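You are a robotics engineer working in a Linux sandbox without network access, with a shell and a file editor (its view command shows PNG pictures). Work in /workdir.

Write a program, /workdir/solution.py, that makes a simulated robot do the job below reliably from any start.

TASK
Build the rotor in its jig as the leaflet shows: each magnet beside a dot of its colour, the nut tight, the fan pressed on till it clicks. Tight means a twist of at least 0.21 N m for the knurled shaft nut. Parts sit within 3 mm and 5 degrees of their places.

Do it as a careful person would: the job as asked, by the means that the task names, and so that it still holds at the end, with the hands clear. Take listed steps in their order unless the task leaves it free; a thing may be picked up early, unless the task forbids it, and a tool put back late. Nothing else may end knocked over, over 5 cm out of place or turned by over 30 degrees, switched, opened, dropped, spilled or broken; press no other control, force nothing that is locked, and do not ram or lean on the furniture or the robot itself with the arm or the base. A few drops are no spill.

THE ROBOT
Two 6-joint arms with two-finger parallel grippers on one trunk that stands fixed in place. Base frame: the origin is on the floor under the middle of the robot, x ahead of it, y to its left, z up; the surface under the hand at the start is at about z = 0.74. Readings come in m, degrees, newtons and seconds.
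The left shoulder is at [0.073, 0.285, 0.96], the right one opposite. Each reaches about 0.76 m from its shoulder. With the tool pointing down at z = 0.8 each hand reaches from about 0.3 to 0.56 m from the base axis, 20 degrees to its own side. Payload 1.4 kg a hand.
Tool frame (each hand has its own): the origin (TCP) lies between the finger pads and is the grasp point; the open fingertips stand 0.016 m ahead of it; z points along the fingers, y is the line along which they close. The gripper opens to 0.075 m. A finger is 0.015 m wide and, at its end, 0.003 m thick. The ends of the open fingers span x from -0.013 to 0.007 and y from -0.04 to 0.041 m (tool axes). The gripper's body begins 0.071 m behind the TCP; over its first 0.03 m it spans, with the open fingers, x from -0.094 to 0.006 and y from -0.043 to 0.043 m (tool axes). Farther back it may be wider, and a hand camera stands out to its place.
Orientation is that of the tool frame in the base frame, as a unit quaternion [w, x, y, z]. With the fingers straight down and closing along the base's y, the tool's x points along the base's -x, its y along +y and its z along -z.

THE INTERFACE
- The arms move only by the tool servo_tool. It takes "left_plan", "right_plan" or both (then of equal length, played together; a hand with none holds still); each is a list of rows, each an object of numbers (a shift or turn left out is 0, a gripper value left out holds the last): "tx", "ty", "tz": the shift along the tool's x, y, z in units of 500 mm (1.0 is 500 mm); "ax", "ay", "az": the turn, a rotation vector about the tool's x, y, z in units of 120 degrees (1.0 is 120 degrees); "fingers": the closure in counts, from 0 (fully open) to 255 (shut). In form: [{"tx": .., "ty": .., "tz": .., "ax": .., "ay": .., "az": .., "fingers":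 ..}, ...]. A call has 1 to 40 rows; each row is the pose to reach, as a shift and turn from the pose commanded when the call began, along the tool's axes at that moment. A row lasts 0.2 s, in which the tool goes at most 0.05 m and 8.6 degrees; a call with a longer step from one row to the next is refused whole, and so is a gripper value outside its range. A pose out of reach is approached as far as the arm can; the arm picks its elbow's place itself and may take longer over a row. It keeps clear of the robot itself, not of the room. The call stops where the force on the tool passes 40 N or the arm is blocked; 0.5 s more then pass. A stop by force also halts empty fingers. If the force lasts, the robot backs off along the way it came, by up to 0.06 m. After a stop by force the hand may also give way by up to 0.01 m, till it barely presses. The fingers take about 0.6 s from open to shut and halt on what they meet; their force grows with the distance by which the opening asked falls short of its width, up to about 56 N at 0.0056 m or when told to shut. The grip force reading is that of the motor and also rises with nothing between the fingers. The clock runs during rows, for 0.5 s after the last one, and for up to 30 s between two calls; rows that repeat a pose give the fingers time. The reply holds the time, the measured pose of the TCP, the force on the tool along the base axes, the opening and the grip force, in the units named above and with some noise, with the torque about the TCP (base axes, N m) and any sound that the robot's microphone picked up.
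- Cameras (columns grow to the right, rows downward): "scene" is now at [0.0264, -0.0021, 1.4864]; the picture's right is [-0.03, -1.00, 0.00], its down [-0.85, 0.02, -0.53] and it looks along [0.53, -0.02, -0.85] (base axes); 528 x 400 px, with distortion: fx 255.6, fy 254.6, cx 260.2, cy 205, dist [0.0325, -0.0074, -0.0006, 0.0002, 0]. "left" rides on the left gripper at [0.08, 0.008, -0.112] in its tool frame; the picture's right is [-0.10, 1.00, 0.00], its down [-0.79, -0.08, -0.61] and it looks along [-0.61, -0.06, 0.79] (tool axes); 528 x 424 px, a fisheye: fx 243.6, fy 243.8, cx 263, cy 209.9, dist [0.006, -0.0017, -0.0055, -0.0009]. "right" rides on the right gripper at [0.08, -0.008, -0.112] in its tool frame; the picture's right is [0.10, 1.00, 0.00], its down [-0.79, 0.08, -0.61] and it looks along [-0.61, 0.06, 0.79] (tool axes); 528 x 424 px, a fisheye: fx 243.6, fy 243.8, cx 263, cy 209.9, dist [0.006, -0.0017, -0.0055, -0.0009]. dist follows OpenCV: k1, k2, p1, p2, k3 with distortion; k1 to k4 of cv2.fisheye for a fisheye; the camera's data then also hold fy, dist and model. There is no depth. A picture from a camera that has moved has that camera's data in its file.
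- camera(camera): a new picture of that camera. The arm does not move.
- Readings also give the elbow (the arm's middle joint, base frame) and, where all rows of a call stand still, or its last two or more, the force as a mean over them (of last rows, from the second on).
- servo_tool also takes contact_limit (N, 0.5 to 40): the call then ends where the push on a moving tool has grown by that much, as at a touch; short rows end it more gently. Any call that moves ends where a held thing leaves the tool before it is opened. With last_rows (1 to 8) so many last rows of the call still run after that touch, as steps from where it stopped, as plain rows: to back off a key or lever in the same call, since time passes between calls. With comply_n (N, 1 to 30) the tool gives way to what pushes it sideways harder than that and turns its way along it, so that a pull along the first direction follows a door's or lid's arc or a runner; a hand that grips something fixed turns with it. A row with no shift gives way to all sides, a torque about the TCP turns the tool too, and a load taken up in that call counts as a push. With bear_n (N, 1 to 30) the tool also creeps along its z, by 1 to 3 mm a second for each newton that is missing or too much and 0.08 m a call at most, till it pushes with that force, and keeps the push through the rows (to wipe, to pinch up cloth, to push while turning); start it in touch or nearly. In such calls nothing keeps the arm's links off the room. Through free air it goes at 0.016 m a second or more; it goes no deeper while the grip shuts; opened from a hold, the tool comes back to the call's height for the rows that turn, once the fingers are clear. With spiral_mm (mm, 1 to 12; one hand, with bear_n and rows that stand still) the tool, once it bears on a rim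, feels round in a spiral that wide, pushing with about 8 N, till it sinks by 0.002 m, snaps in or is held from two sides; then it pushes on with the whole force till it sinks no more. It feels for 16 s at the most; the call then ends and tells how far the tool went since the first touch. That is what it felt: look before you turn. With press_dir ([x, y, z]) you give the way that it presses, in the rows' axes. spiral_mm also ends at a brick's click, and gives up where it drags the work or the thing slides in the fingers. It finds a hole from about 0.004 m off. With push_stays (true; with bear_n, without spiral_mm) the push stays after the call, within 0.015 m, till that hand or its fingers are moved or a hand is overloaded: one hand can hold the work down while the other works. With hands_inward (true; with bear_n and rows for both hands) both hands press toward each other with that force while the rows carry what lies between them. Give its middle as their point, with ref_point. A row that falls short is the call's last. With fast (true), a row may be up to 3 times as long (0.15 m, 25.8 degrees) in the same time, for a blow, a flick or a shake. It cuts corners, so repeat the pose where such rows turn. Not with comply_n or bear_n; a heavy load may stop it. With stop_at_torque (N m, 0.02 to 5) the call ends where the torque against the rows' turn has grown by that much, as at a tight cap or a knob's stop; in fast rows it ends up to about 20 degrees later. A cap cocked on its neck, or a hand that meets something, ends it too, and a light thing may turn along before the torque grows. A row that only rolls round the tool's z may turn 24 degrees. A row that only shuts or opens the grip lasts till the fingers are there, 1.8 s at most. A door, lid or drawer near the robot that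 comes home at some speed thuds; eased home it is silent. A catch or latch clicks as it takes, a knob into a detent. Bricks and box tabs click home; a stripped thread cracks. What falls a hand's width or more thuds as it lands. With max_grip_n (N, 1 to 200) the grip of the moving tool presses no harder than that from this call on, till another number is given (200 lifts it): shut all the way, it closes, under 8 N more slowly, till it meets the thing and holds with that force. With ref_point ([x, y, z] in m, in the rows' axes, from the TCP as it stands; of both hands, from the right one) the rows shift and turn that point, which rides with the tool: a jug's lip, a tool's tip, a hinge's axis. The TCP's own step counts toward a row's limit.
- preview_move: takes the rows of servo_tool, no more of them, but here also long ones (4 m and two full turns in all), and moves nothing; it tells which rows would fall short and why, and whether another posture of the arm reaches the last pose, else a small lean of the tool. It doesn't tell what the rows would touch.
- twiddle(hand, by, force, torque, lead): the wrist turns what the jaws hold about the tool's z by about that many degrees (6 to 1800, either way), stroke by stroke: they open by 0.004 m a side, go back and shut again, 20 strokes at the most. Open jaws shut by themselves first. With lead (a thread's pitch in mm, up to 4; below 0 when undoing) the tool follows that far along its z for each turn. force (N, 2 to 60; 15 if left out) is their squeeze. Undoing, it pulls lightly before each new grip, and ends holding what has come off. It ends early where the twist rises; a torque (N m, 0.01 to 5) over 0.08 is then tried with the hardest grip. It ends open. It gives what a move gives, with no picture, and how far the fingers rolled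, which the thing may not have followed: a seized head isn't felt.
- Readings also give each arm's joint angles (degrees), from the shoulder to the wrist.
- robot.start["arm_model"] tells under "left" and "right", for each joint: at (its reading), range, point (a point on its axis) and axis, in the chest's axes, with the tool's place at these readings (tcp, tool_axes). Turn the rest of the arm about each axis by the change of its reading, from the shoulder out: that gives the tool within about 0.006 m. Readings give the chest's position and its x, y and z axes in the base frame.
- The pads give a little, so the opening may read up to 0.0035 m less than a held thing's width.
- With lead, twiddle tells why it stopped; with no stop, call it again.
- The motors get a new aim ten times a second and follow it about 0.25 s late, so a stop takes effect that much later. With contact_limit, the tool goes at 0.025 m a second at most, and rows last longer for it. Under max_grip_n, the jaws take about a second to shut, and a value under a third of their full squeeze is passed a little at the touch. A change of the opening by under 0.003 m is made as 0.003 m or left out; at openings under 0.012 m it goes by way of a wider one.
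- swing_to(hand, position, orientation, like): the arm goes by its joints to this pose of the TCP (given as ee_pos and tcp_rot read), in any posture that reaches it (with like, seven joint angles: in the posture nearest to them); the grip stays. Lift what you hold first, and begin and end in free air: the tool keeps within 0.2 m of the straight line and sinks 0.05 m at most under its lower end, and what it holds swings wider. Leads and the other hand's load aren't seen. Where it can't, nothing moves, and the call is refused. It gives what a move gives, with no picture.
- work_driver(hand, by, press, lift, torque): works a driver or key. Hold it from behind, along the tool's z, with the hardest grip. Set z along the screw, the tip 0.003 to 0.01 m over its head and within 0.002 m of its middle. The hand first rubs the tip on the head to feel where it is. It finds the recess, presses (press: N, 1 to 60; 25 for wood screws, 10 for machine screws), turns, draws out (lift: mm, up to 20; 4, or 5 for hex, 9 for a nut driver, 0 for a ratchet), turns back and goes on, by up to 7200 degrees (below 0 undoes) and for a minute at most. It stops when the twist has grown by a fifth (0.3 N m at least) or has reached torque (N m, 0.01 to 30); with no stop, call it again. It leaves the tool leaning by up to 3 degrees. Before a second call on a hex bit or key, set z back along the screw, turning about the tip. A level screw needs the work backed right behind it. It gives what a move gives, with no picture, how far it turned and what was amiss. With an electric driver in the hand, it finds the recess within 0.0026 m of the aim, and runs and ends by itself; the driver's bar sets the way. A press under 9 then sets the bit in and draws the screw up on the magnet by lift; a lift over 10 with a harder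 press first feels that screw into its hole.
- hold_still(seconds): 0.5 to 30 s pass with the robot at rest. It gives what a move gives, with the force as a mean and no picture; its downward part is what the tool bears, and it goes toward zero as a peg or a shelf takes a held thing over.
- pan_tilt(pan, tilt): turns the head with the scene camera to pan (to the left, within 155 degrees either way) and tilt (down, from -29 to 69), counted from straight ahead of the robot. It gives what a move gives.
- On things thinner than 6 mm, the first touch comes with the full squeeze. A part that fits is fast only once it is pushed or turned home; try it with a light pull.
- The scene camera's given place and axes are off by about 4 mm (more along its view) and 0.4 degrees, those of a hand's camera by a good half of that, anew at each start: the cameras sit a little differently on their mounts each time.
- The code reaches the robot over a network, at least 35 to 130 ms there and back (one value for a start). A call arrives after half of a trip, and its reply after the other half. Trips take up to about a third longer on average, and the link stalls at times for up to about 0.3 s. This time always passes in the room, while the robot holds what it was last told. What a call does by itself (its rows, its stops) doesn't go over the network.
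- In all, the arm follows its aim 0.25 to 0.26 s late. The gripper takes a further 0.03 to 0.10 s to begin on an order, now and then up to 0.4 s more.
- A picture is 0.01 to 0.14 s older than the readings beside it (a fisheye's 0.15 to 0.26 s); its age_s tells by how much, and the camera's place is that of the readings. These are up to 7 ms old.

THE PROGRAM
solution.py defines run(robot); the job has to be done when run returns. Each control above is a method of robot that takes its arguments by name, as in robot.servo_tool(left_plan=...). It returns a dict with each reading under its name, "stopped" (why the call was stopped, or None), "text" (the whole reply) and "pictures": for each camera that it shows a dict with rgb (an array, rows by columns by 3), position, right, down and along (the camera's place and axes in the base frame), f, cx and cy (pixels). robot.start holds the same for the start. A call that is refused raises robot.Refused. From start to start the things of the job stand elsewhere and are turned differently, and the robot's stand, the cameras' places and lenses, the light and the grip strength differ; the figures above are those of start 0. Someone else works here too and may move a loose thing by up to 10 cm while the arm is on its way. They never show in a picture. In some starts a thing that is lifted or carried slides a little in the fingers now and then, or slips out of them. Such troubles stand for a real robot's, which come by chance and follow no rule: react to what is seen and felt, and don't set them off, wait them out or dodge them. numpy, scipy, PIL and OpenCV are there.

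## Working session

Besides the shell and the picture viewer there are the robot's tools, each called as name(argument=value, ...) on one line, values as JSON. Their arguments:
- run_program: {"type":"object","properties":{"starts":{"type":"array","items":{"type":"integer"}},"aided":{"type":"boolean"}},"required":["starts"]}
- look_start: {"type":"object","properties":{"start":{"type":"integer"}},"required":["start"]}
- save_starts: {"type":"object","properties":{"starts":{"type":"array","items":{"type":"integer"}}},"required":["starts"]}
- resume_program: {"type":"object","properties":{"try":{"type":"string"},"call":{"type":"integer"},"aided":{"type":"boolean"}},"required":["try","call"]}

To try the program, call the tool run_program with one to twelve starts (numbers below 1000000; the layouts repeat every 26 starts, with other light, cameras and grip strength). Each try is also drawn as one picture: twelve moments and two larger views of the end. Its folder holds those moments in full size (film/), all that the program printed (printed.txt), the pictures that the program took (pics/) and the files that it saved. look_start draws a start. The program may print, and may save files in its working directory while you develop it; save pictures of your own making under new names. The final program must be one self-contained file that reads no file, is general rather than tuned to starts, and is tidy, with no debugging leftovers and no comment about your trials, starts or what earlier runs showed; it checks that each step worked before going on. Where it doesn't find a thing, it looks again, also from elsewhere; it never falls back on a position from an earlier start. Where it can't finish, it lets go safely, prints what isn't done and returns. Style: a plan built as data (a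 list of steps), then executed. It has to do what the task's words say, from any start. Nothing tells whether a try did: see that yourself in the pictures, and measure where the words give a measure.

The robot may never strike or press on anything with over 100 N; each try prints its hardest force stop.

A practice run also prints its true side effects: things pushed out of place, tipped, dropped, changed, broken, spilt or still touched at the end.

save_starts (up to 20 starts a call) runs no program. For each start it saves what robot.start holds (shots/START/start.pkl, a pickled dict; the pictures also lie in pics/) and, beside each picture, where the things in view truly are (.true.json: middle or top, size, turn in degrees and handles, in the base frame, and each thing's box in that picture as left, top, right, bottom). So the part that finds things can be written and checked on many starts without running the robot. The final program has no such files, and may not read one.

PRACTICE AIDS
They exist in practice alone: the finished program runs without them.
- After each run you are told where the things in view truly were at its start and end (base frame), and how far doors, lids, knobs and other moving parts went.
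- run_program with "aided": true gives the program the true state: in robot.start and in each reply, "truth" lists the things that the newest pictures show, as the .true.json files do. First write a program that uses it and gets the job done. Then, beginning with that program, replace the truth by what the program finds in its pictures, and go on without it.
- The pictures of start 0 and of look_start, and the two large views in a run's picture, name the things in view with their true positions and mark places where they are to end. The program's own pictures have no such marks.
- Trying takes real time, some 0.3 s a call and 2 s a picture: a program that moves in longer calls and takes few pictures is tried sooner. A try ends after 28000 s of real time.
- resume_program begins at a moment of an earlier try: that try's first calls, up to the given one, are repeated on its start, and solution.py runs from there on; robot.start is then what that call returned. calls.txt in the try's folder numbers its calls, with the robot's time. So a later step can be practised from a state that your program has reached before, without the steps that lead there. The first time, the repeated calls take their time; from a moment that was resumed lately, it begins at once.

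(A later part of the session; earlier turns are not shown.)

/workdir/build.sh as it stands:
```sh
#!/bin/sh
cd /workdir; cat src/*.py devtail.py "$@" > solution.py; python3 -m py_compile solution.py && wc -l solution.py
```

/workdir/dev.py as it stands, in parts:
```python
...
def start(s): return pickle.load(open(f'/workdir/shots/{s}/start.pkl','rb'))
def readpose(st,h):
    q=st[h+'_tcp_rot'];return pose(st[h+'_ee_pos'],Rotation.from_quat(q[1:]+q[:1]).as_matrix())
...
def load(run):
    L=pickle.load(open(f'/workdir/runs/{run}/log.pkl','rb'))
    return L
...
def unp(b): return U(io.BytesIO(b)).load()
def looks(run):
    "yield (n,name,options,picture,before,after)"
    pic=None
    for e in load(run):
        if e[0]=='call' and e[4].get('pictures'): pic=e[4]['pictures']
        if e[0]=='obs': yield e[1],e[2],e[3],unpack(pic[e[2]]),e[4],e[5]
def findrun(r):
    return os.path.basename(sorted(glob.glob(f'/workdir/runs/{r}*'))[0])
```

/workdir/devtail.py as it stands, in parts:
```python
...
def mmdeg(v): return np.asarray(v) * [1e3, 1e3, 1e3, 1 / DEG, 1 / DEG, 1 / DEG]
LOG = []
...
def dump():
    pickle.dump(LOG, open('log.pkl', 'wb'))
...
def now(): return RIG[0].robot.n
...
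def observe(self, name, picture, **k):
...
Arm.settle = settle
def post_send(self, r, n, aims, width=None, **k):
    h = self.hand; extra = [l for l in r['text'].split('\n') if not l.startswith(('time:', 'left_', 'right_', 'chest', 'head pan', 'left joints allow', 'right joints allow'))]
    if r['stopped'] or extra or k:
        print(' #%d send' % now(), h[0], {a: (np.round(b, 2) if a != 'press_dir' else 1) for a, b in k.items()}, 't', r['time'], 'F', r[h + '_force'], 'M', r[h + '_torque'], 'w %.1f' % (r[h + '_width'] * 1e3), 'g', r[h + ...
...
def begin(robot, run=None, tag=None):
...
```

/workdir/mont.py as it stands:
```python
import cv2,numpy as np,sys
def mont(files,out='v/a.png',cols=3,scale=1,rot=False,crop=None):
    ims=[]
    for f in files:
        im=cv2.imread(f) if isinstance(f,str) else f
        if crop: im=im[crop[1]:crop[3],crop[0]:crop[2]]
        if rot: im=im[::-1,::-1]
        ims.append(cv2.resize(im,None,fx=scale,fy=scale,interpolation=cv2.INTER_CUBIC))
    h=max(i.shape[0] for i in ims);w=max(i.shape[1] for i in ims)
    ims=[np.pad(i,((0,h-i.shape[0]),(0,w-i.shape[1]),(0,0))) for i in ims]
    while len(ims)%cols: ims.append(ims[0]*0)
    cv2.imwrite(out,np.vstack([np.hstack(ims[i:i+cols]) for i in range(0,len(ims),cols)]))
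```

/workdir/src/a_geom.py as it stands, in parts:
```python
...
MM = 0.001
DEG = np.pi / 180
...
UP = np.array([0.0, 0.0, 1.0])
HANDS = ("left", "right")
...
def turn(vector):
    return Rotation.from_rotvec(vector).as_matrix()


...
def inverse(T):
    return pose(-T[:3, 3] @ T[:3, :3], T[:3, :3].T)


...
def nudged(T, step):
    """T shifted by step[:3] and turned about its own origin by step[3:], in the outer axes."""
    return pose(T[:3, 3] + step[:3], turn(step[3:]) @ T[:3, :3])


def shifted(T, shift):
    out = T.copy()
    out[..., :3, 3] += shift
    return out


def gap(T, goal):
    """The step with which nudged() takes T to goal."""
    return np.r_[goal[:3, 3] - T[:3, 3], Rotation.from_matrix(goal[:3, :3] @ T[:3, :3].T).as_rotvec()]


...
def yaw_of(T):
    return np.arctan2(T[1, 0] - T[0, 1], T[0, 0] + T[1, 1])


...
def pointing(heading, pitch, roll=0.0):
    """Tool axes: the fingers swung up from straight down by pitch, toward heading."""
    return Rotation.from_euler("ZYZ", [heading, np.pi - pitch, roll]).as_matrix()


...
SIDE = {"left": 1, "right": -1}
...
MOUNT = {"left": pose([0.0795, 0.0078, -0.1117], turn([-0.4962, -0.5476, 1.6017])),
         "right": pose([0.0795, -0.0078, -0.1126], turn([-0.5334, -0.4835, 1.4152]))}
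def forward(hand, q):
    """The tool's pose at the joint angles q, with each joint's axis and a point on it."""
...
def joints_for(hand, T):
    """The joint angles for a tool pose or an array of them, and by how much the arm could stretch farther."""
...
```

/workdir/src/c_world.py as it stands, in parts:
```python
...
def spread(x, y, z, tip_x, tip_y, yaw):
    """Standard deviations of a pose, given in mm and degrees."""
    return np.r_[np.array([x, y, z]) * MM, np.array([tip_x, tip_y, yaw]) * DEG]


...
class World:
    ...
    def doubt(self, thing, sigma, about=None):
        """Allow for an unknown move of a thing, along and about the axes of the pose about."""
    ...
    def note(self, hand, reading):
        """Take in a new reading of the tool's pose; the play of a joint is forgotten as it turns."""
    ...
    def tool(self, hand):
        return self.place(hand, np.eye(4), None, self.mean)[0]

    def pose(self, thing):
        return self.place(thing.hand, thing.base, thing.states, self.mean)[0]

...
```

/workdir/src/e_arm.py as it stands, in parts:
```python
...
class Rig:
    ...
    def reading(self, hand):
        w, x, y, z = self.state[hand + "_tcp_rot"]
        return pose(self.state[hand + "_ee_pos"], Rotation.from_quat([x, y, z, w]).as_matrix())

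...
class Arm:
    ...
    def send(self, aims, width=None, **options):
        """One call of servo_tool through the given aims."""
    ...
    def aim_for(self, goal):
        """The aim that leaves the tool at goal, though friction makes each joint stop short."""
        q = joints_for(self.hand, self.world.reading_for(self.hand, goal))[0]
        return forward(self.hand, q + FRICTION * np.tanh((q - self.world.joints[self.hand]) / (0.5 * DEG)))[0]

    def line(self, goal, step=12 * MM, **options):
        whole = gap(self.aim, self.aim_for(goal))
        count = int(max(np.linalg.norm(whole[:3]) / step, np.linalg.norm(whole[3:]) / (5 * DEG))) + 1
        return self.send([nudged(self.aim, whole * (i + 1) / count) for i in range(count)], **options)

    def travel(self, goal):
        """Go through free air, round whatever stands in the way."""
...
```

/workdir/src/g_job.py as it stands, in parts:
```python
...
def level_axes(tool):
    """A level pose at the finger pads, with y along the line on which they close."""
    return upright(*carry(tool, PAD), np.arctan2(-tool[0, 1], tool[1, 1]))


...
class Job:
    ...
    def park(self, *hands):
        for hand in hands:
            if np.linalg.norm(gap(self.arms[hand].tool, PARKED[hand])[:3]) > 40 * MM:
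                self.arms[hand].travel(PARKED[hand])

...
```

View /workdir/v/a.png

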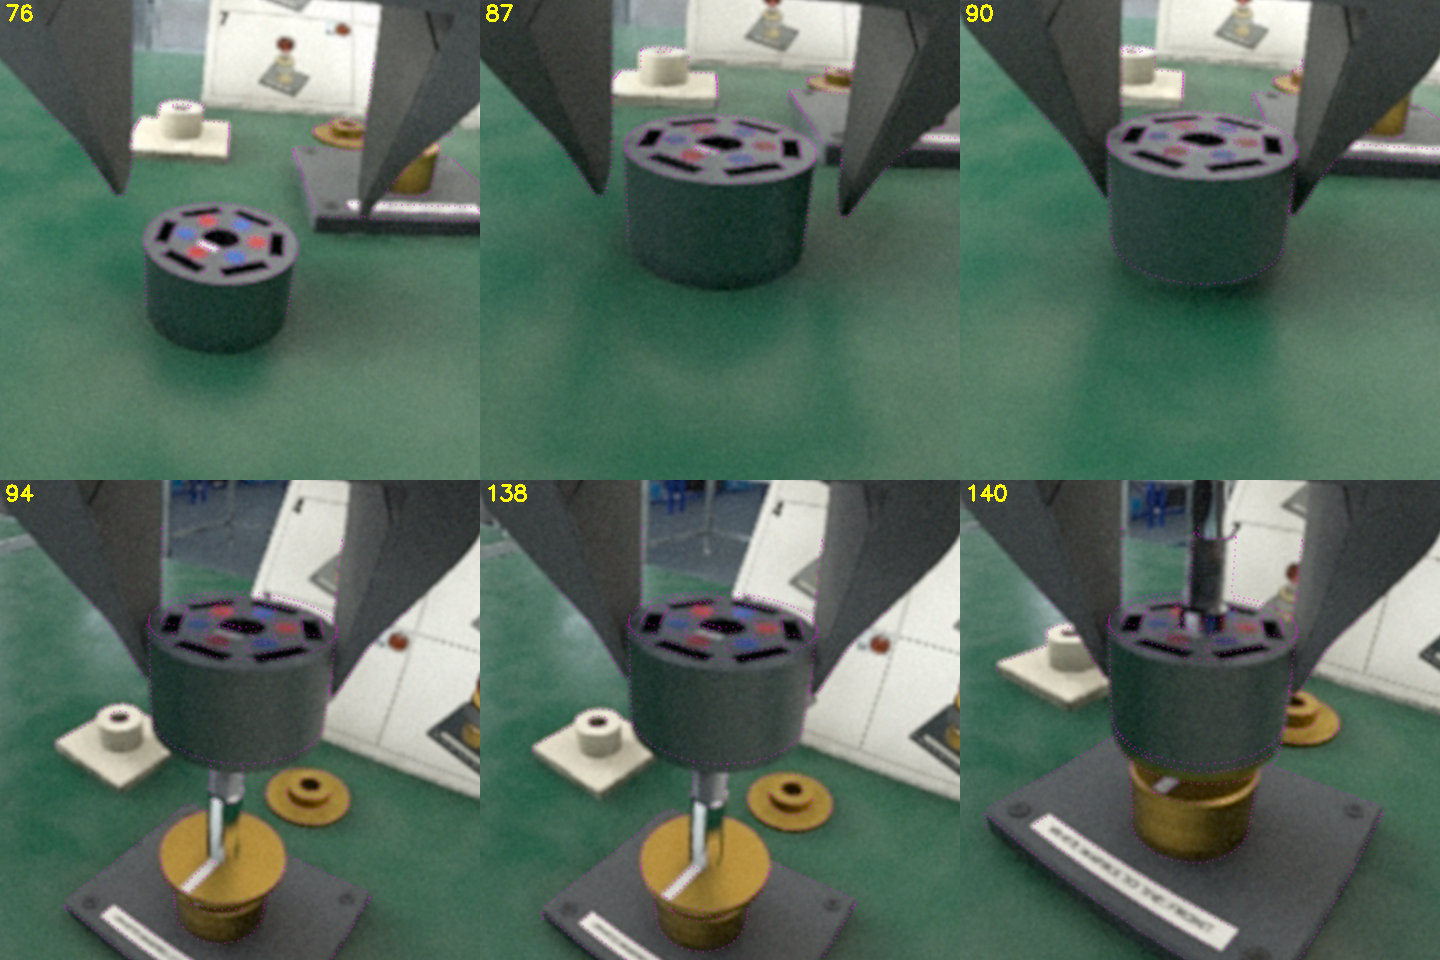

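```bash
cd /workdir && python3 - <<'E'
s=open('devtail.py').read()
s=s.replace("""def post_send(self, r, n, aims, width=None, **k):
""","""def post_send(self, r, n, aims, width=None, **k):
    LOG.append(('aim', now(), self.hand, aims[-1], self.rig.reading(self.hand), self.held and self.held.kind, len(aims)))
""")
open('devtail.py','w').write(s)
E
cat > ja.py <<'E'
from dev import *
def aims(runs):
    "reconstruct aims from the rows"
    aim={}
    for run in runs:
        L=load(findrun(run))
        for e in L:
            if e[0]=='start' and not aim: aim={h:readpose(e[1],h) for h in HANDS}
            if e[0]!='call': continue
            _,n,name,k,r=e
            if name=='swing_to': 
                q=k['orientation'];aim[k['hand']]=pose(k['position'],Rotation.from_quat(q[1:]+q[:1]).as_matrix())
            if name=='servo_tool':
                h='left' if 'left_plan' in k else 'right';row=k[h+'_plan'][-1]
                aim[h]=aim[h]@pose(np.array([row[a] for a in ('tx','ty','tz')])*.5,turn(np.array([row[a] for a in ('ax','ay','az')])*120*DEG))
                yield n,h,aim[h],readpose(r,h),r,k
                if r['stopped'] or 'bear_n' in k: aim[h]=readpose(r,h)
if __name__=='__main__':
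    last={}
    for n,h,A,R,r,k in aims(sys.argv[1].split(',')):
        qa,qr=joints_for(h,A)[0],joints_for(h,R)[0]
        if int(sys.argv[2])<=n<=int(sys.argv[3]):
            print(n,h[0],'%2d'%len(k[h+'_plan']),'moved',np.round((qr-last.get(h,qr))/DEG,1),'lag',(qa-qr)/DEG,'mm',gap(R,A)[:3]*1e3,'F',r[h+'_force'])
        last[h]=qr
E
python3 ja.py 012 34 57; python3 ja.py 012,014 73 110
```

```text
34 l  1 moved [-0.1 -0.1  0.4  0.1 -0.3 -0.5] lag [ 0.01  0.52 -0.89  0.65 -0.19 -0.66] mm [ 0.08  0.16 -0.34] F [0.7, 1.1, 1.1]
35 l  7 moved [  7.5 -24.9  48.1 -29.8  23.9  44.5] lag [-0.03 -0.57  0.48 -1.77  1.15  1.55] mm [ 6.44 -1.41  4.3 ] F [2.6, -0.1, -0.6]
37 l  5 moved [ -2.3   6.    2.4 -10.6  -0.8  -2.2] lag [-0.09  0.48 -0.32 -0.69 -0.62 -0.59] mm [ 3.23  1.33 -1.57] F [-0.7, 1.1, 1.5]
39 l  1 moved [-0.1  0.2  0.3 -1.  -0.1 -0.4] lag [-0.19  0.36 -0.14 -0.28 -0.59 -0.4 ] mm [ 0.96  0.18 -2.03] F [0.1, 0.3, 0.5]
40 l  1 moved [-0.2 -0.   0.4 -0.5 -0.2 -0.2] lag [-0.11  0.39 -0.18 -0.19 -0.46 -0.34] mm [ 0.78  0.43 -2.09] F [-0.3, 0.9, 0.3]
41 l  1 moved [-0.  -0.   0.3 -0.3 -0.  -0. ] lag [-0.12  0.39 -0.32 -0.05 -0.46 -0.35] mm [ 1.08  0.37 -1.51] F [0.4, 0.3, 1.2]
43 l  1 moved [-0.   0.1 -0.1 -0.3 -0.1 -0.2] lag [-0.11  0.3  -0.19  0.25 -0.33 -0.19] mm [-0.62 -0.13 -1.81] F [-2.6, -0.8, 0.5]
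44 l  4 moved [-0.1 -1.5 -2.   4.5 -0.1  0. ] lag [ 0.09 -0.7   0.04  0.09  0.1  -0.03] mm [0.61 0.54 5.01] F [-0.3, 0.7, -2.9]
46 l  1 moved [ 0.1 -2.4 -3.7  6.1  0.1  0.1] lag [-0.05 -0.52 -0.2   1.29 -0.06 -0.13] mm [-3.46 -0.88  3.47] F [0.4, -0.1, -2.9]
47 l 11 moved [-40.9  19.5 -32.    6.3 -12.1 -23.7] lag [-0.1   0.42 -0.87  0.45 -0.79 -0.96] mm [ 1.38 -0.05  0.33] F [-4.4, 2.8, -2.5]
49 l  1 moved [ 0.2 -0.8  2.6 -2.9 -0.  -0.9] lag [ 0.05 -0.36  0.14 -1.87  0.73 -0.61] mm [ 5.   -5.36  5.67] F [2.6, -2.1, -1.9]
50 l  1 moved [ 0.1  0.   0.3 -0.7  0.3  0.2] lag [-0.05 -0.03 -0.09 -1.19  0.12 -0.41] mm [ 3.76 -3.52  2.78] F [0.9, 0.0, 1.4]
51 l  1 moved [-0.   0.1 -0.6 -0.1 -0.2 -0.2] lag [-0.04  0.38 -0.67 -0.45  0.35 -0.2 ] mm [ 2.7  -3.48  1.15] F [-4.0, 1.4, -2.6]
52 l  1 moved [-0.  -0.   0.1 -0.1 -0.  -0. ] lag [-0.09  0.32 -0.45 -0.61  0.33 -0.24] mm [ 2.27 -3.66  0.72] F [-2.7, 1.8, -1.5]
53 l  1 moved [-0.1 -0.1  0.3 -0.2  0.1  0. ] lag [-0.05  0.34 -0.46 -0.6   0.19 -0.33] mm [ 2.6  -3.08  0.51] F [-0.6, 0.6, -1.6]
55 l  1 moved [ 0.  -0.   0.1 -0.   0.   0. ] lag [-0.14  0.4  -0.67 -0.46  0.15 -0.4 ] mm [ 2.46 -3.85  0.97] F [-0.8, 0.9, -1.9]
56 l  1 moved [-0.1  0.1 -0.2  0.2 -0.   0. ] lag [-0.09  0.29 -0.53 -0.61  0.13 -0.47] mm [ 2.79 -3.58  1.42] F [-3.2, 1.9, -2.7]
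57 l  1 moved [ 0.3 -0.3  5.4 -6.7  0.7 -0.3] lag [-0.38  0.57 -5.93  6.06 -0.57 -0.13] mm [ 1.49 -3.38 20.02] F [-2.0, 0.7, 2.9]
73 r  1 moved [-0.1 -0.1  0.1  0.1 -0.1 -0.1] lag [-0.32  0.05 -0.07  0.29 -0.59 -0.63] mm [-0.69  0.57  0.11] F [0.5, -0.7, -0.2]
74 r 14 moved [ 52.7  29.6 -21.9 -10.5  14.1  30.9] lag [ 0.32 -0.5   0.44 -0.49  0.54  0.73] mm [0.54 1.19 1.59] F [-2.8, -0.1, -0.6]
75 r 14 moved [ 53.2  29.2 -21.4 -11.2  15.   31.9] lag [ 0.49 -0.66  0.44 -0.63  0.78  1.08] mm [-0.59  3.84  4.78] F [-2.5, -2.7, 0.3]
77 r  5 moved [-1.8  6.2 -1.2 -6.5 -0.4 -1.2] lag [ 0.37 -0.53  0.32 -0.8  -0.94 -0.36] mm [-2.82  6.38  3.5 ] F [-2.2, -2.8, 1.2]
79 r  1 moved [ 0.1  0.4 -1.  -0.  -0.4  0. ] lag [ 0.65 -0.92  0.94 -0.23 -0.37 -0.  ] mm [-6.32  3.74  3.63] F [-1.3, -2.5, 0.4]
80 r  1 moved [ 0.1 -0.1  0.1 -0.1 -0.1 -0. ] lag [ 0.74 -1.12  1.21 -0.14 -0.25  0.22] mm [-7.46  3.23  4.  ] F [1.1, 0.1, -0.7]
81 r  1 moved [ 0.1 -0.1  0.8 -0.1  0.1  0. ] lag [ 0.72 -1.32  0.92 -0.16 -0.29  0.34] mm [-5.99  5.1   7.34] F [1.7, 2.3, -0.4]
82 r  1 moved [-0.5 -0.   0.  -0.6 -0.1 -0.2] lag [ 0.57 -0.98  0.63 -0.66 -0.07  0.64] mm [-2.79  6.06  6.5 ] F [-0.6, -1.9, 0.0]
83 r  1 moved [ 0.3 -0.  -0.1  0.1  0.   0.4] lag [ 0.64 -1.11  0.64 -0.32  0.05  0.61] mm [-3.72  5.44  7.36] F [-1.1, -1.1, 0.0]
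84 r  1 moved [ 0.1  0.  -0.1  0.1  0.2  0.2] lag [ 0.69 -1.43  0.98 -0.28 -0.04  0.57] mm [-4.88  5.01  8.4 ] F [0.1, -0.3, 0.2]
85 r  1 moved [ 0.1 -0.  -0.1  0.3  0.   0.1] lag [ 0.71 -1.72  1.42 -0.59 -0.01  0.55] mm [-5.16  4.85  9.1 ] F [2.6, 3.3, -1.6]
86 r  1 moved [ 0.1 -0.3  0.5 -0.3  0.1  0.1] lag [ 0.66 -1.66  1.15 -0.23 -0.05  0.54] mm [-4.98  4.47  9.53] F [2.2, 3.9, -1.3]
88 r  1 moved [ 0.  -0.4  0.5  0.3 -0.3  0.2] lag [ 0.63 -1.24  0.6  -0.52  0.26  0.36] mm [-2.38  5.87  9.03] F [-2.3, -3.7, 1.0]
89 r  3 moved [-0.6 -0.6 -1.2  3.7 -0.4 -0.1] lag [ 0.56 -1.55 -0.04  0.07  0.38  0.1 ] mm [-0.44  6.43 14.47] F [0.6, 1.2, -5.1]
91 r  5 moved [ -0.2  -9.3 -18.7  29.8  -0.2  -0.2] lag [ 0.48 -1.5   0.04  0.1   0.33  0.58] mm [-2.51  2.56 12.9 ] F [-0.3, -1.3, -5.4]
92 r  6 moved [-20.5  -3.    7.4 -19.8 -23.7 -51.6] lag [ 0.29 -1.76  0.86 -2.8  -1.73 -1.97] mm [ 3.6   9.74 16.11] F [5.1, 3.0, -4.0]
93 r  1 moved [-0.1 -0.6  7.2 -6.2 -1.1 -1.7] lag [ 0.42 -1.61  0.62 -3.16 -0.53 -0.41] mm [ 6.54 10.35 16.61] F [5.0, 3.9, -4.4]
95 r  1 moved [ 0.1 -0.3  1.8 -3.9  0.1  0.2] lag [ 0.4  -1.37  1.13 -1.78 -0.03  0.44] mm [0.62 5.46 9.08] F [4.0, 1.9, 1.9]
96 r  1 moved [ 0.  -0.1  0.2 -0.2  0.  -0.1] lag [ 0.37 -1.26  0.93 -1.53 -0.14  0.32] mm [0.4  5.34 8.91] F [3.9, 2.5, 0.8]
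97 r  1 moved [0. 0. 0. 0. 0. 0.] lag [ 0.37 -1.26  0.93 -1.5  -0.16  0.42] mm [0.25 5.38 8.8 ] F [2.8, 0.9, -0.1]
98 r  1 moved [0. 0. 0. 0. 0. 0.] lag [ 0.37 -1.26  0.93 -1.5  -0.16  0.42] mm [0.25 5.38 8.8 ] F [3.4, 1.5, -0.2]
99 r  1 moved [0. 0. 0. 0. 0. 0.] lag [ 0.37 -1.26  0.93 -1.5  -0.16  0.42] mm [0.25 5.38 8.8 ] F [1.5, 1.4, 0.1]
100 r  1 moved [0. 0. 0. 0. 0. 0.] lag [ 0.37 -1.26  0.93 -1.5  -0.16  0.42] mm [0.25 5.38 8.8 ] F [2.1, 2.4, 0.1]
101 r  1 moved [0. 0. 0. 0. 0. 0.] lag [ 0.37 -1.26  0.93 -1.5  -0.16  0.42] mm [0.25 5.38 8.8 ] F [4.2, 1.9, -0.3]
102 r  1 moved [0. 0. 0. 0. 0. 0.] lag [ 0.37 -1.26  0.93 -1.5  -0.16  0.42] mm [0.25 5.38 8.8 ] F [2.6, 1.0, 0.0]
103 r  1 moved [0. 0. 0. 0. 0. 0.] lag [ 0.37 -1.26  0.93 -1.5  -0.16  0.42] mm [0.25 5.38 8.8 ] F [2.2, 0.8, -0.6]
104 r  1 moved [0. 0. 0. 0. 0. 0.] lag [ 0.37 -1.26  0.93 -1.5  -0.16  0.42] mm [0.25 5.38 8.8 ] F [2.1, 0.8, 0.1]
106 r  1 moved [ 0.1 -0.1  0.3 -0.3  0.1  0. ] lag [ 0.33 -1.09  0.68 -1.13 -0.2   0.42] mm [-0.09  4.88  8.08] F [2.6, 2.3, 2.9]
107 r  1 moved [ 0.1 -0.1  0.2 -0.2  0.2  0. ] lag [ 0.43 -0.96 -0.08 -0.41 -0.27  0.57] mm [-0.68  6.05 10.24] F [-0.7, -1.3, -2.9]
108 r  1 moved [ 0.2 -0.  -0.6  0.7 -0.   0.2] lag [ 0.43 -0.94  0.01 -0.61 -0.14  0.49] mm [-0.09  5.82  9.92] F [-3.4, -1.3, -4.7]
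109 r  1 moved [ 0.   0.1 -0.3  0.4  0.   0. ] lag [ 0.44 -0.98 -0.   -0.8  -0.17  0.51] mm [ 0.47  6.45 10.71] F [-4.1, -2.7, -3.7]
110 r  1 moved [-0.4 -0.1  0.6 -0.2 -0.3 -0.1] lag [ 0.36 -1.02  0.74 -1.9  -0.45 -0.15] mm [1.9  6.7  8.42] F [-0.3, 1.3, -3.4]
```

```bash
cd /workdir && python3 ja.py 012 1 33 | cut -c1-150; python3 - <<'E'
from dev import *
for e in load('012_start9'):
    if e[0]=='call' and e[2]=='swing_to': print(e[3]);print(e[4]['text'])
E
```

```text
1 l  1 moved [0. 0. 0. 0. 0. 0.] lag [ 0.12  0.12 -0.21  0.37  0.06  0.  ] mm [-0.26  0.72  0.42] F [0.6, -1.1, -0.3]
2 r  1 moved [0. 0. 0. 0. 0. 0.] lag [-0.  0.  0.  0.  0.  0.] mm [-0.  0.  0.] F [0.0, 1.1, 0.1]
4 l 14 moved [ 83.5 -21.7  21.4  -9.6   0.6  37.6] lag [ 0.29 -0.2  -0.07 -0.33  0.57  1.09] mm [0.69 1.63 1.15] F [1.6, 1.8, 1.4]
7 l 13 moved [-75.3  16.6 -15.4  -0.3  -3.  -15. ] lag [-0.1   0.24 -0.25 -0.39 -0.3  -0.43] mm [ 2.6  -1.22 -0.24] F [-2.0, 1.6, -1.0]
9 l  4 moved [  1.7  13.5  -8.3 -19.8   3.9  17.2] lag [ 0.2   0.48 -0.52 -1.25  0.97  1.58] mm [ 6.93 -2.92  0.62] F [-2.5, 0.8, -0.4]
11 l  9 moved [ 36.9 -15.1  11.9   9.   -0.4   0.9] lag [-0.03 -0.29  0.12  0.74 -0.38 -0.58] mm [-3.75 -0.43  0.72] F [1.6, 0.9, 0.2]
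12 l  9 moved [ 36.4 -15.9  12.6  11.1  -1.8  -1.5] lag [ 0.26 -0.18  0.06  0.56 -0.32 -0.35] mm [-3.19 -1.    0.48] F [1.0, 0.9, 2.4]
14 r 12 moved [ 64.5   9.5  -5.7 -13.7   1.1  48.5] lag [ 0.21  0.38 -0.68 -0.1   0.62  1.11] mm [3.14 1.72 0.86] F [-2.0, -0.7, -1.3]
16 r  4 moved [ -1.8  13.6  -9.1 -20.5  -6.7 -13.1] lag [-0.06 -0.09  0.27 -1.64 -0.95 -1.11] mm [4.58 3.43 1.27] F [-2.2, -1.1, -0.9]
18 r  9 moved [-36.9 -15.6  12.4   8.9   0.4  -0.9] lag [-0.16 -0.36  0.37  0.36  0.14  0.33] mm [-3.39 -0.38  0.01] F [2.0, -1.3, 1.2]
19 r  9 moved [-37.2 -15.8  12.6  10.9   1.2   0.6] lag [-0.03 -0.44  0.33  0.35  0.46  0.25] mm [-2.89  1.6   0.24] F [1.3, -1.0, 0.3]
20 r  8 moved [ 34.6  16.1 -10.5  -7.8   0.4   2.9] lag [ 0.21  0.33 -0.3  -0.34  0.6   0.47] mm [ 2.62 -0.89 -0.4 ] F [-1.2, 1.6, -1.3]
21 r  8 moved [ 34.9  17.  -11.6  -8.    0.4   3.2] lag [ 0.16  0.19  0.15 -0.76  0.69  0.37] mm [ 2.33  0.24 -1.77] F [-2.8, -1.2, -1.2]
23 r  8 moved [-34.4 -16.2  11.    7.3   0.3  -2.7] lag [-0.23 -0.38  0.28  0.49 -0.6  -0.49] mm [-3.14  0.9   0.76] F [2.2, -0.6, 0.2]
24 r  8 moved [-34.7 -17.1  11.4   8.6  -0.9  -3.4] lag [-0.37 -0.02  0.02  0.44 -0.65 -0.68] mm [-1.39  1.27  0.01] F [0.4, -0.8, 1.1]
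25 l 10 moved [-41.2  21.7 -18.3  -5.4  -0.4  -2.9] lag [-0.13  0.28 -0.32 -0.45 -0.47 -0.59] mm [ 3.25  0.59 -0.1 ] F [-2.4, 0.0, -0.5]
26 l  9 moved [-37.6  20.  -16.9  -5.7  -0.4  -3. ] lag [-0.06  0.2  -0.23 -0.5  -0.52 -0.45] mm [ 2.95 -0.82 -0.2 ] F [-3.2, 2.0, -0.9]
28 l  7 moved [  3.7  -1.8   2.1   4.2 -10.7 -44. ] lag [ 0.11 -0.51  0.2   0.48 -0.62 -1.76] mm [-0.7   2.18  2.7 ] F [1.7, -1.7, -0.9]
30 l 14 moved [-7.5 -0.2  0.3 -0.2 21.1 88.2] lag [-0.09 -0.08 -0.18 -0.19  0.84  1.51] mm [ 0.92 -3.39  1.49] F [3.1, -2.4, 0.5]
32 l 12 moved [ 37.3  16.7 -28.5   7.4 -10.4 -43.3] lag [-0.07  0.4  -0.45  0.78 -0.52 -1.17] mm [-2.02 -0.14 -1.44] F [-4.9, -0.6, -1.2]
{'hand': 'left', 'position': [0.3164, 0.106, 0.9697], 'orientation': [0.002, 0.005, 1.0, -0.005], 'like': [32.7, 18.5, 0.0, 85.3, 75.7, 89.6, 32.1]}
time: 2.3
left_ee_pos: [0.3165, 0.106, 0.9695]
left_tcp_rot: [0.002, 0.005, 1.0, -0.005]
left_force: [0.7, 0.1, 0.0]
left_torque: [0.04, -0.02, 0.05]
left_width: 0.0751
left_gripper_force: 0.1
left_joint angles: [32.7, 18.5, 0.0, 85.3, 75.7, 89.6, 32.1]
left_elbow: [0.147, 0.2439, 1.21]
right_ee_pos: [0.236, -0.4863, 0.9949]
right_tcp_rot: [-0.003, 0.004, 1.0, -0.003]
right_force: [0.9, -0.5, -0.2]
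right_torque: [-0.01, 0.02, 0.01]
right_width: 0.0751
right_gripper_force: 0.2
right_joint angles: [-40.1, 3.6, 0.0, 97.5, 78.9, 90.4, -39.6]
right_elbow: [0.088, -0.324, 1.2232]
chest position: [0.0, -0.0001, 0.9599]
chest axes: [[1.0, 0.0, 0.0], [0.0, 1.0, 0.0], [0.0, 0.0, 1.0]]
head pan, tilt: [-0.8, 57.3]
{'hand': 'right', 'position': [0.236, -0.4863, 0.9949], 'orientation': [-0.003, 0.004, 1.0, -0.003], 'like': [-40.1, 3.6, 0.0, 97.5, 78.9, 90.4, -39.6]}
time: 21.3
left_ee_pos: [0.2163, 0.4991, 0.9809]
left_tcp_rot: [0.079, -0.369, 0.925, 0.046]
left_force: [1.3, 2.2, 0.2]
left_torque: [-0.03, -0.03, -0.02]
left_width: 0.0751
left_gripper_force: 0.0
left_joint angles: [-50.5, -4.4, 0.0, 107.7, 66.2, 90.2, -7.0]
left_elbow: [0.06, 0.2999, 1.2231]
right_ee_pos: [0.236, -0.4863, 0.9949]
right_tcp_rot: [-0.003, 0.004, 1.0, -0.003]
right_force: [0.5, -0.2, -0.1]
right_torque: [0.0, -0.03, -0.03]
right_width: 0.0751
right_gripper_force: 0.0
right_joint angles: [-40.1, 3.6, 0.0, 97.5, 78.9, 90.4, -39.6]
right_elbow: [0.088, -0.324, 1.2232]
chest position: [0.0, -0.0001, 0.9599]
chest axes: [[1.0, 0.0, 0.0], [0.0, 1.0, 0.0], [0.0, 0.0, 1.0]]
head pan, tilt: [-0.1, 55.0]
```

```bash
cd /workdir && cat x1.py | head -60; head -30 anf6.py
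```

```text
def run(robot):
    robot=Spy(robot);LOG.append(('start',robot.start))
    rig=Rig(robot);rng=np.random.default_rng(int(robot.start['left_ee_pos'][0]*1e4))
    try:
        park={h:pose([.22,.5*SIDE[h],.98],pointing(45*DEG*SIDE[h],10*DEG)) for h in HANDS}
        for h,a in rig.arms.items():
            T=a.tool
            if T[2,3]<.96: a.send([shifted(T,UP*(.97-T[2,3])*i/6) for i in range(1,7)])
        for h,a in rig.arms.items(): a.swing(park[h])
        rig.call('pan_tilt',pan=0,tilt=55);rig.call('hold_still',seconds=.5);rig.picture('scene')
        for h,a in rig.arms.items():
            s=SIDE[h]
            for T in (pose([.36,.16*s,.97],pointing(-15*DEG*s,10*DEG)),pose([.48,.12*s,.92],pointing(-30*DEG*s,25*DEG))):
                a.swing(T);rig.call('hold_still',seconds=.5);rig.picture(h)
            a.swing(pose([.55,0,.93],pointing(rng.uniform(-50,10)*DEG*s,42*DEG)));rig.call('hold_still',seconds=.5)
            q0=joints_for(h,a.aim)[0];q=q0.copy()
            for i in range(24):
                d=rng.choice([0,0,.05,.15,.3,.6,1.2,2],6)*rng.choice([-1,1],6)*DEG
                d[abs(q+d-q0)>2.5*DEG]*=-1
                n=int(rng.choice([1,3]))
                while np.linalg.norm(gap(a.aim,forward(h,q+d)[0])[:3])>.045*n: n+=1
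                a.send([forward(h,q+d*(j+1)/n)[0] for j in range(n)]);q=q+d
                LOG.append(('id',h,q.copy(),d,n,rig.world.joints[h].copy()))
            a.swing(park[h])
    except Exception: traceback.print_exc()
    dump()
from kin import *
from plot import *
from lib0 import Rq
np.set_printoptions(linewidth=200,precision=2,suppress=True,floatmode='fixed')
m,log=pickle.load(open('runs/007_start6/fric.pkl','rb'))
A=Arm(m['right'])
PC=np.array([l[1] for l in log])*1e3;P=np.array([l[3]['right_ee_pos'] for l in log])*1e3
u=np.array([np.cos(.6),np.sin(.6),0]);B=np.array([u,[-u[1],u[0],0],[0,0,1]])
PC=(PC-PC[0])@B.T;P=(P-log[0][1]*1e3)@B.T
save([x for j in range(3) for x in (panel([PC[:,j],P[:,j]]),panel([P[:,j]-PC[:,j]],h=130))])
D=[i for i,l in enumerate(log) if l[0]=='D'][2:]
D=np.array(D)
for j in range(3):
    X=np.c_[PC[D,j]-PC[D-1,j],PC[D-1,j]-P[D-1,j],PC[D-1,j]-PC[D-2,j],PC[D-2,j]-P[D-2,j],np.ones(len(D))]
    y=P[D,j]-P[D-1,j]
    c,*_=np.linalg.lstsq(X,y,rcond=None);print(c,(y-X@c).std())
for i in D[50:70]: print(PC[i],P[i],log[i][3]['right_joint angles'],log[i][3]['right_force'])
```

```bash
cd /workdir && cat > x4.py <<'E'
def post_send(*a,**k): pass
import builtins
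def run(robot):
    job=begin(robot);w=job.world;rng=np.random.default_rng(int(robot.start['left_ee_pos'][0]*1e4))
    try:
        for arm in job.arms.values(): arm.line(shifted(arm.tool, UP * max(0.97 - arm.tool[2, 3], 0)), 30 * MM)
        job.park(*HANDS)
        h=HANDS[rng.integers(2)];a=job.arms[h];s=SIDE[h]
        T0=pose([.55,0,.93],pointing(rng.uniform(-50,10)*DEG*s,38*DEG))
        a.travel(T0);res={}
        for i in range(36):
            G=nudged(T0,np.r_[rng.uniform(-3,3,3)*MM,rng.uniform(-.7,.7,3)*DEG]);q=joints_for(h,G)[0]
            m='ABCDEF'[i%6];F=DEG*np.array([.15,.45,.4,.8,.7,.7])*np.array([1,1,-1,1,1,1])
            fw=lambda q:forward(h,q)[0]
            if m=='A': aims=[a.aim_for(G)]*4
            if m=='B': aims=[fw(q+F*x*(-1)**k) for k,x in enumerate(np.linspace(2,.3,10)) for _ in range(2)]+[G]*2
            if m=='C': aims=[fw(q+F*x*(-1)**k) for k,x in enumerate(np.linspace(3,.5,12))]+[G]*2
            if m=='D':
                d=gap(a.aim,a.aim_for(G));aims=[nudged(a.aim,d*(k+1)/10) for k in range(10)]+[a.aim_for(G)]*2
            if m=='E': aims=[G]*4
            if m=='F': aims=[fw(q+F*x*(-1)**k) for k,x in enumerate(np.linspace(2,.3,6))]+[G]*2
            a.send(aims);R=job.rig.reading(h)
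            res.setdefault(m,[]).append(np.r_[mmdeg(gap(G,R))[:3],(joints_for(h,R)[0]-q)/DEG])
        LOG.append(('res',res))
    except Exception: traceback.print_exc()
    dump()
E
./build.sh x4.py
```

```text
1240 solution.py
```

run_program(starts=[0,1,2,3])

```text
start 0: the program ran to its end; ended at 114 s after 45 calls; force stops 0; side effects: none; picture: runs/015_start0/film.png
truly, at the start (base frame, m): collared shaft middle [0.423, 0.203, 0.797], turned -64.0 degrees; slotted core middle [0.344, 0.042, 0.756], turned -101.0 degrees; brass end ring middle [0.614, -0.154, 0.747], turned -115.0 degrees; red magnet middle [0.402, -0.17, 0.761], turned -71.0 degrees; blue magnet middle [0.417, -0.215, 0.761], turned -71.0 degrees; red magnet middle [0.432, -0.259, 0.761], turned -71.0 degrees; blue magnet middle [0.447, -0.155, 0.761], turned -71.0 degrees; red magnet middle [0.462, -0.199, 0.761], turned -71.0 degrees; blue magnet middle [0.477, -0.244, 0.761], turned -71.0 degrees; knurled shaft nut middle [0.589, -0.225, 0.746], turned 67.0 degrees; cooling fan middle [0.665, -0.308, 0.747], turned -167.0 degrees; magnet holder middle [0.439, -0.207, 0.747], turned -71.0 degrees; shaft holder middle [0.605, 0.04, 0.754], turned -90.0 degrees
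truly, at the end (base frame, m): collared shaft middle [0.423, 0.203, 0.797], turned -64.0 degrees; slotted core middle [0.344, 0.042, 0.756], turned -101.0 degrees; brass end ring middle [0.614, -0.154, 0.747], turned -115.0 degrees; red magnet middle [0.402, -0.17, 0.761], turned -71.0 degrees; blue magnet middle [0.417, -0.215, 0.761], turned -71.0 degrees; red magnet middle [0.432, -0.259, 0.761], turned -71.0 degrees; blue magnet middle [0.447, -0.155, 0.761], turned -71.0 degrees; red magnet middle [0.462, -0.199, 0.761], turned -71.0 degrees; blue magnet middle [0.477, -0.244, 0.761], turned -71.0 degrees; knurled shaft nut middle [0.589, -0.225, 0.746], turned 67.0 degrees; cooling fan middle [0.665, -0.308, 0.747], turned -167.0 degrees; shaft holder middle [0.605, 0.04, 0.754], turned -90.0 degrees; leaflet middle [0.815, 0.017, 0.873], turned -106.0 degrees; magnet holder middle [0.439, -0.207, 0.747], turned -71.0 degrees

start 1: the program ran to its end; ended at 115 s after 45 calls; force stops 0; side effects: none; picture: runs/015_start1/film.png
truly, at the start (base frame, m): collared shaft middle [0.442, 0.198, 0.797], turned -151.0 degrees; slotted core middle [0.498, 0.067, 0.756], turned -99.0 degrees; brass end ring middle [0.65, -0.15, 0.747], turned 98.0 degrees; red magnet middle [0.45, -0.26, 0.761], turned -112.0 degrees; blue magnet middle [0.432, -0.304, 0.761], turned -112.0 degrees; red magnet middle [0.414, -0.347, 0.761], turned -112.0 degrees; blue magnet middle [0.494, -0.278, 0.761], turned -112.0 degrees; red magnet middle [0.477, -0.322, 0.761], turned -112.0 degrees; blue magnet middle [0.459, -0.365, 0.761], turned -112.0 degrees; knurled shaft nut middle [0.588, -0.253, 0.746], turned 127.0 degrees; cooling fan middle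 [0.784, -0.278, 0.747], turned 12.0 degrees; magnet holder middle [0.454, -0.313, 0.747], turned -112.0 degrees; shaft holder middle [0.605, 0.04, 0.754], turned -90.0 degrees
truly, at the end (base frame, m): collared shaft middle [0.442, 0.198, 0.797], turned -151.0 degrees; slotted core middle [0.498, 0.067, 0.756], turned -99.0 degrees; brass end ring middle [0.65, -0.15, 0.747], turned 98.0 degrees; red magnet middle [0.45, -0.26, 0.761], turned -112.0 degrees; blue magnet middle [0.432, -0.304, 0.761], turned -112.0 degrees; red magnet middle [0.414, -0.347, 0.761], turned -112.0 degrees; blue magnet middle [0.494, -0.278, 0.761], turned -112.0 degrees; red magnet middle [0.477, -0.322, 0.761], turned -112.0 degrees; blue magnet middle [0.459, -0.365, 0.761], turned -112.0 degrees; knurled shaft nut middle [0.588, -0.253, 0.746], turned 127.0 degrees; cooling fan middle [0.784, -0.278, 0.747], turned 12.0 degrees; shaft holder middle [0.605, 0.04, 0.754], turned -90.0 degrees; leaflet middle [0.813, 0.009, 0.873], turned -89.0 degrees; magnet holder middle [0.454, -0.313, 0.747], turned -112.0 degrees

start 2: the program ran to its end; ended at 112 s after 44 calls; force stops 0; side effects: none; picture: runs/015_start2/film.png
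truly, at the start (base frame, m): collared shaft middle [0.395, 0.127, 0.797], turned -50.0 degrees; slotted core middle [0.647, 0.039, 0.756], turned -154.0 degrees; brass end ring middle [0.43, 0.221, 0.747], turned 126.0 degrees; red magnet middle [0.407, 0.003, 0.761], turned -55.0 degrees; blue magnet middle [0.434, -0.035, 0.761], turned -55.0 degrees; red magnet middle [0.461, -0.074, 0.761], turned -55.0 degrees; blue magnet middle [0.446, 0.031, 0.761], turned -55.0 degrees; red magnet middle [0.473, -0.008, 0.761], turned -55.0 degrees; blue magnet middle [0.5, -0.046, 0.761], turned -55.0 degrees; knurled shaft nut middle [0.619, -0.086, 0.746], turned 108.0 degrees; cooling fan middle [0.673, -0.16, 0.747], turned -2.0 degrees; magnet holder middle [0.454, -0.022, 0.747], turned -55.0 degrees; shaft holder middle [0.605, 0.24, 0.754], turned -90.0 degrees
truly, at the end (base frame, m): collared shaft middle [0.395, 0.127, 0.797], turned -50.0 degrees; slotted core middle [0.647, 0.039, 0.756], turned -154.0 degrees; brass end ring middle [0.43, 0.221, 0.747], turned 126.0 degrees; red magnet middle [0.407, 0.003, 0.761], turned -55.0 degrees; blue magnet middle [0.434, -0.035, 0.761], turned -55.0 degrees; red magnet middle [0.461, -0.074, 0.761], turned -55.0 degrees; blue magnet middle [0.446, 0.031, 0.761], turned -55.0 degrees; red magnet middle [0.473, -0.008, 0.761], turned -55.0 degrees; blue magnet middle [0.5, -0.046, 0.761], turned -55.0 degrees; knurled shaft nut middle [0.619, -0.086, 0.746], turned 108.0 degrees; cooling fan middle [0.673, -0.16, 0.747], turned -2.0 degrees; magnet holder middle [0.454, -0.022, 0.747], turned -55.0 degrees; shaft holder middle [0.605, 0.24, 0.754], turned -90.0 degrees; leaflet middle [0.81, 0.21, 0.873],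 turned -90.0 degrees

start 3: the program ran to its end; ended at 113 s after 44 calls; force stops 0; side effects: none; picture: runs/015_start3/film.png
truly, at the start (base frame, m): collared shaft middle [0.44, 0.122, 0.797], turned 103.0 degrees; slotted core middle [0.43, 0.009, 0.756], turned 153.0 degrees; brass end ring middle [0.457, 0.223, 0.747], turned -119.0 degrees; red magnet middle [0.422, -0.076, 0.761], turned -86.0 degrees; blue magnet middle [0.426, -0.123, 0.761], turned -86.0 degrees; red magnet middle [0.43, -0.17, 0.761], turned -86.0 degrees; blue magnet middle [0.47, -0.073, 0.761], turned -86.0 degrees; red magnet middle [0.474, -0.119, 0.761], turned -86.0 degrees; blue magnet middle [0.477, -0.166, 0.761], turned -86.0 degrees; knurled shaft nut middle [0.6, -0.118, 0.746], turned 76.0 degrees; cooling fan middle [0.711, -0.23, 0.747], turned -125.0 degrees; magnet holder middle [0.45, -0.121, 0.747], turned -86.0 degrees; shaft holder middle [0.605, 0.19, 0.754], turned -90.0 degrees
truly, at the end (base frame, m): collared shaft middle [0.44, 0.122, 0.797], turned 103.0 degrees; slotted core middle [0.43, 0.009, 0.756], turned 153.0 degrees; brass end ring middle [0.457, 0.223, 0.747], turned -119.0 degrees; red magnet middle [0.422, -0.076, 0.761], turned -86.0 degrees; blue magnet middle [0.426, -0.123, 0.761], turned -86.0 degrees; red magnet middle [0.43, -0.17, 0.761], turned -86.0 degrees; blue magnet middle [0.47, -0.073, 0.761], turned -86.0 degrees; red magnet middle [0.474, -0.119, 0.761], turned -86.0 degrees; blue magnet middle [0.477, -0.166, 0.761], turned -86.0 degrees; knurled shaft nut middle [0.6, -0.118, 0.746], turned 76.0 degrees; cooling fan middle [0.711, -0.23, 0.747], turned -125.0 degrees; magnet holder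 middle [0.45, -0.121, 0.747], turned -86.0 degrees; shaft holder middle [0.605, 0.19, 0.754], turned -90.0 degrees; leaflet middle [0.847, 0.061, 0.873], turned -86.0 degrees
```

```bash
cd /workdir; python3 - <<'E'
from dev import *
R={}
for s in range(4):
    for e in load(f'015_start{s}'):
        if e[0]=='res':
            for m,v in e[1].items(): R.setdefault(m,[]).append(np.array(v))
for m,v in R.items():
    v=np.array(v);print(m,'rms',np.sqrt((v**2).mean((0,1))),'sd within',np.sqrt(v.var(1,ddof=1).mean(0)))
E
```

```text
A rms [0.85 0.79 1.22 0.06 0.25 0.49 0.39 0.18 0.14] sd within [0.79 0.8  1.12 0.06 0.27 0.51 0.39 0.17 0.14]
B rms [1.02 0.92 2.24 0.05 0.17 0.52 0.23 0.13 0.11] sd within [1.07 0.95 2.29 0.05 0.18 0.55 0.24 0.1  0.1 ]
C rms [1.33 0.97 2.59 0.05 0.19 0.73 0.24 0.07 0.07] sd within [1.07 0.94 2.22 0.04 0.17 0.62 0.21 0.06 0.07]
D rms [0.95 0.89 1.33 0.05 0.26 0.61 0.36 0.15 0.14] sd within [0.92 0.76 1.3  0.05 0.24 0.59 0.36 0.14 0.15]
E rms [1.41 1.38 2.82 0.08 0.35 0.51 0.57 0.34 0.41] sd within [1.45 1.35 2.94 0.08 0.34 0.44 0.51 0.35 0.36]
F rms [1.17 1.04 2.14 0.06 0.14 0.43 0.26 0.18 0.15] sd within [1.13 1.01 2.02 0.06 0.12 0.31 0.24 0.17 0.15]
```

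```bash
cd /workdir && cat > t9.py <<'E'
from dev import *
for n,name,k,pic,b,a in looks('014_start9'):
    if n not in (90,94,138,140): continue
    w=unp(b);co=[t for t in w.things if t.kind=='core'][0];w.note(name,pic.told@inverse(MOUNT[name]));B=co.base.copy()
    w.doubt(co,spread(3,.4,3,.5,5,5),level_axes(w.tool(name)))
    r=w.observe(name,pic);print(n,r[co],mmdeg(gap(B,co.base)),yaw_of(w.pose(co))/DEG,w.pose(co)[:3,2]/DEG,w.pose(co)[:3,3]*1e3)
for e in load('014_start9'):
    if e[0]=='call' and e[1] in (87,90,94,138,140): print(e[1],[(t['centre'],t['yaw'],t['tilt'],t['foot_top_z']) for t in e[4]['truth'] if 'core' in t['name']])
E
python3 t9.py
```

```text
90 0.6325966850828729 [ 1.24  0.12 -2.1   0.2   0.14  0.06] -36.74255796957276 [ 1.74  1.52 57.25] [417.8   93.27 748.75]
94 0.7123287671232876 [ 2.06 -0.04  0.39 -1.7  -1.   -3.14] 3.142757397368718 [ 1.06  1.14 57.27] [528.25 -13.   871.72]
138 0.7197802197802198 [ 2.04  0.03  0.29 -2.08 -1.27 -3.14] 3.068729355455413 [ 0.08  0.09 57.3 ] [530.95  -9.8  868.55]
140 0.6780185758513931 [ 2.97 -0.05 -0.39 -2.19  0.83 -3.43] 3.4145120449795 [-0.71  0.54 57.29] [532.88  -5.16 794.39]
87 [([0.424, 0.107, 0.756], -126.0, 0, [0.74, 0.772])]
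90 [([0.419, 0.098, 0.765], -127.0, 2, [0.747, 0.782])]
94 [([0.53, -0.007, 0.889], -86.0, 2, [0.872, 0.906])]
138 [([0.532, -0.004, 0.885], -86.0, 0, [0.869, 0.901])]
140 [([0.534, 0.0, 0.811], -86.0, 1, [0.795, 0.828])]
```

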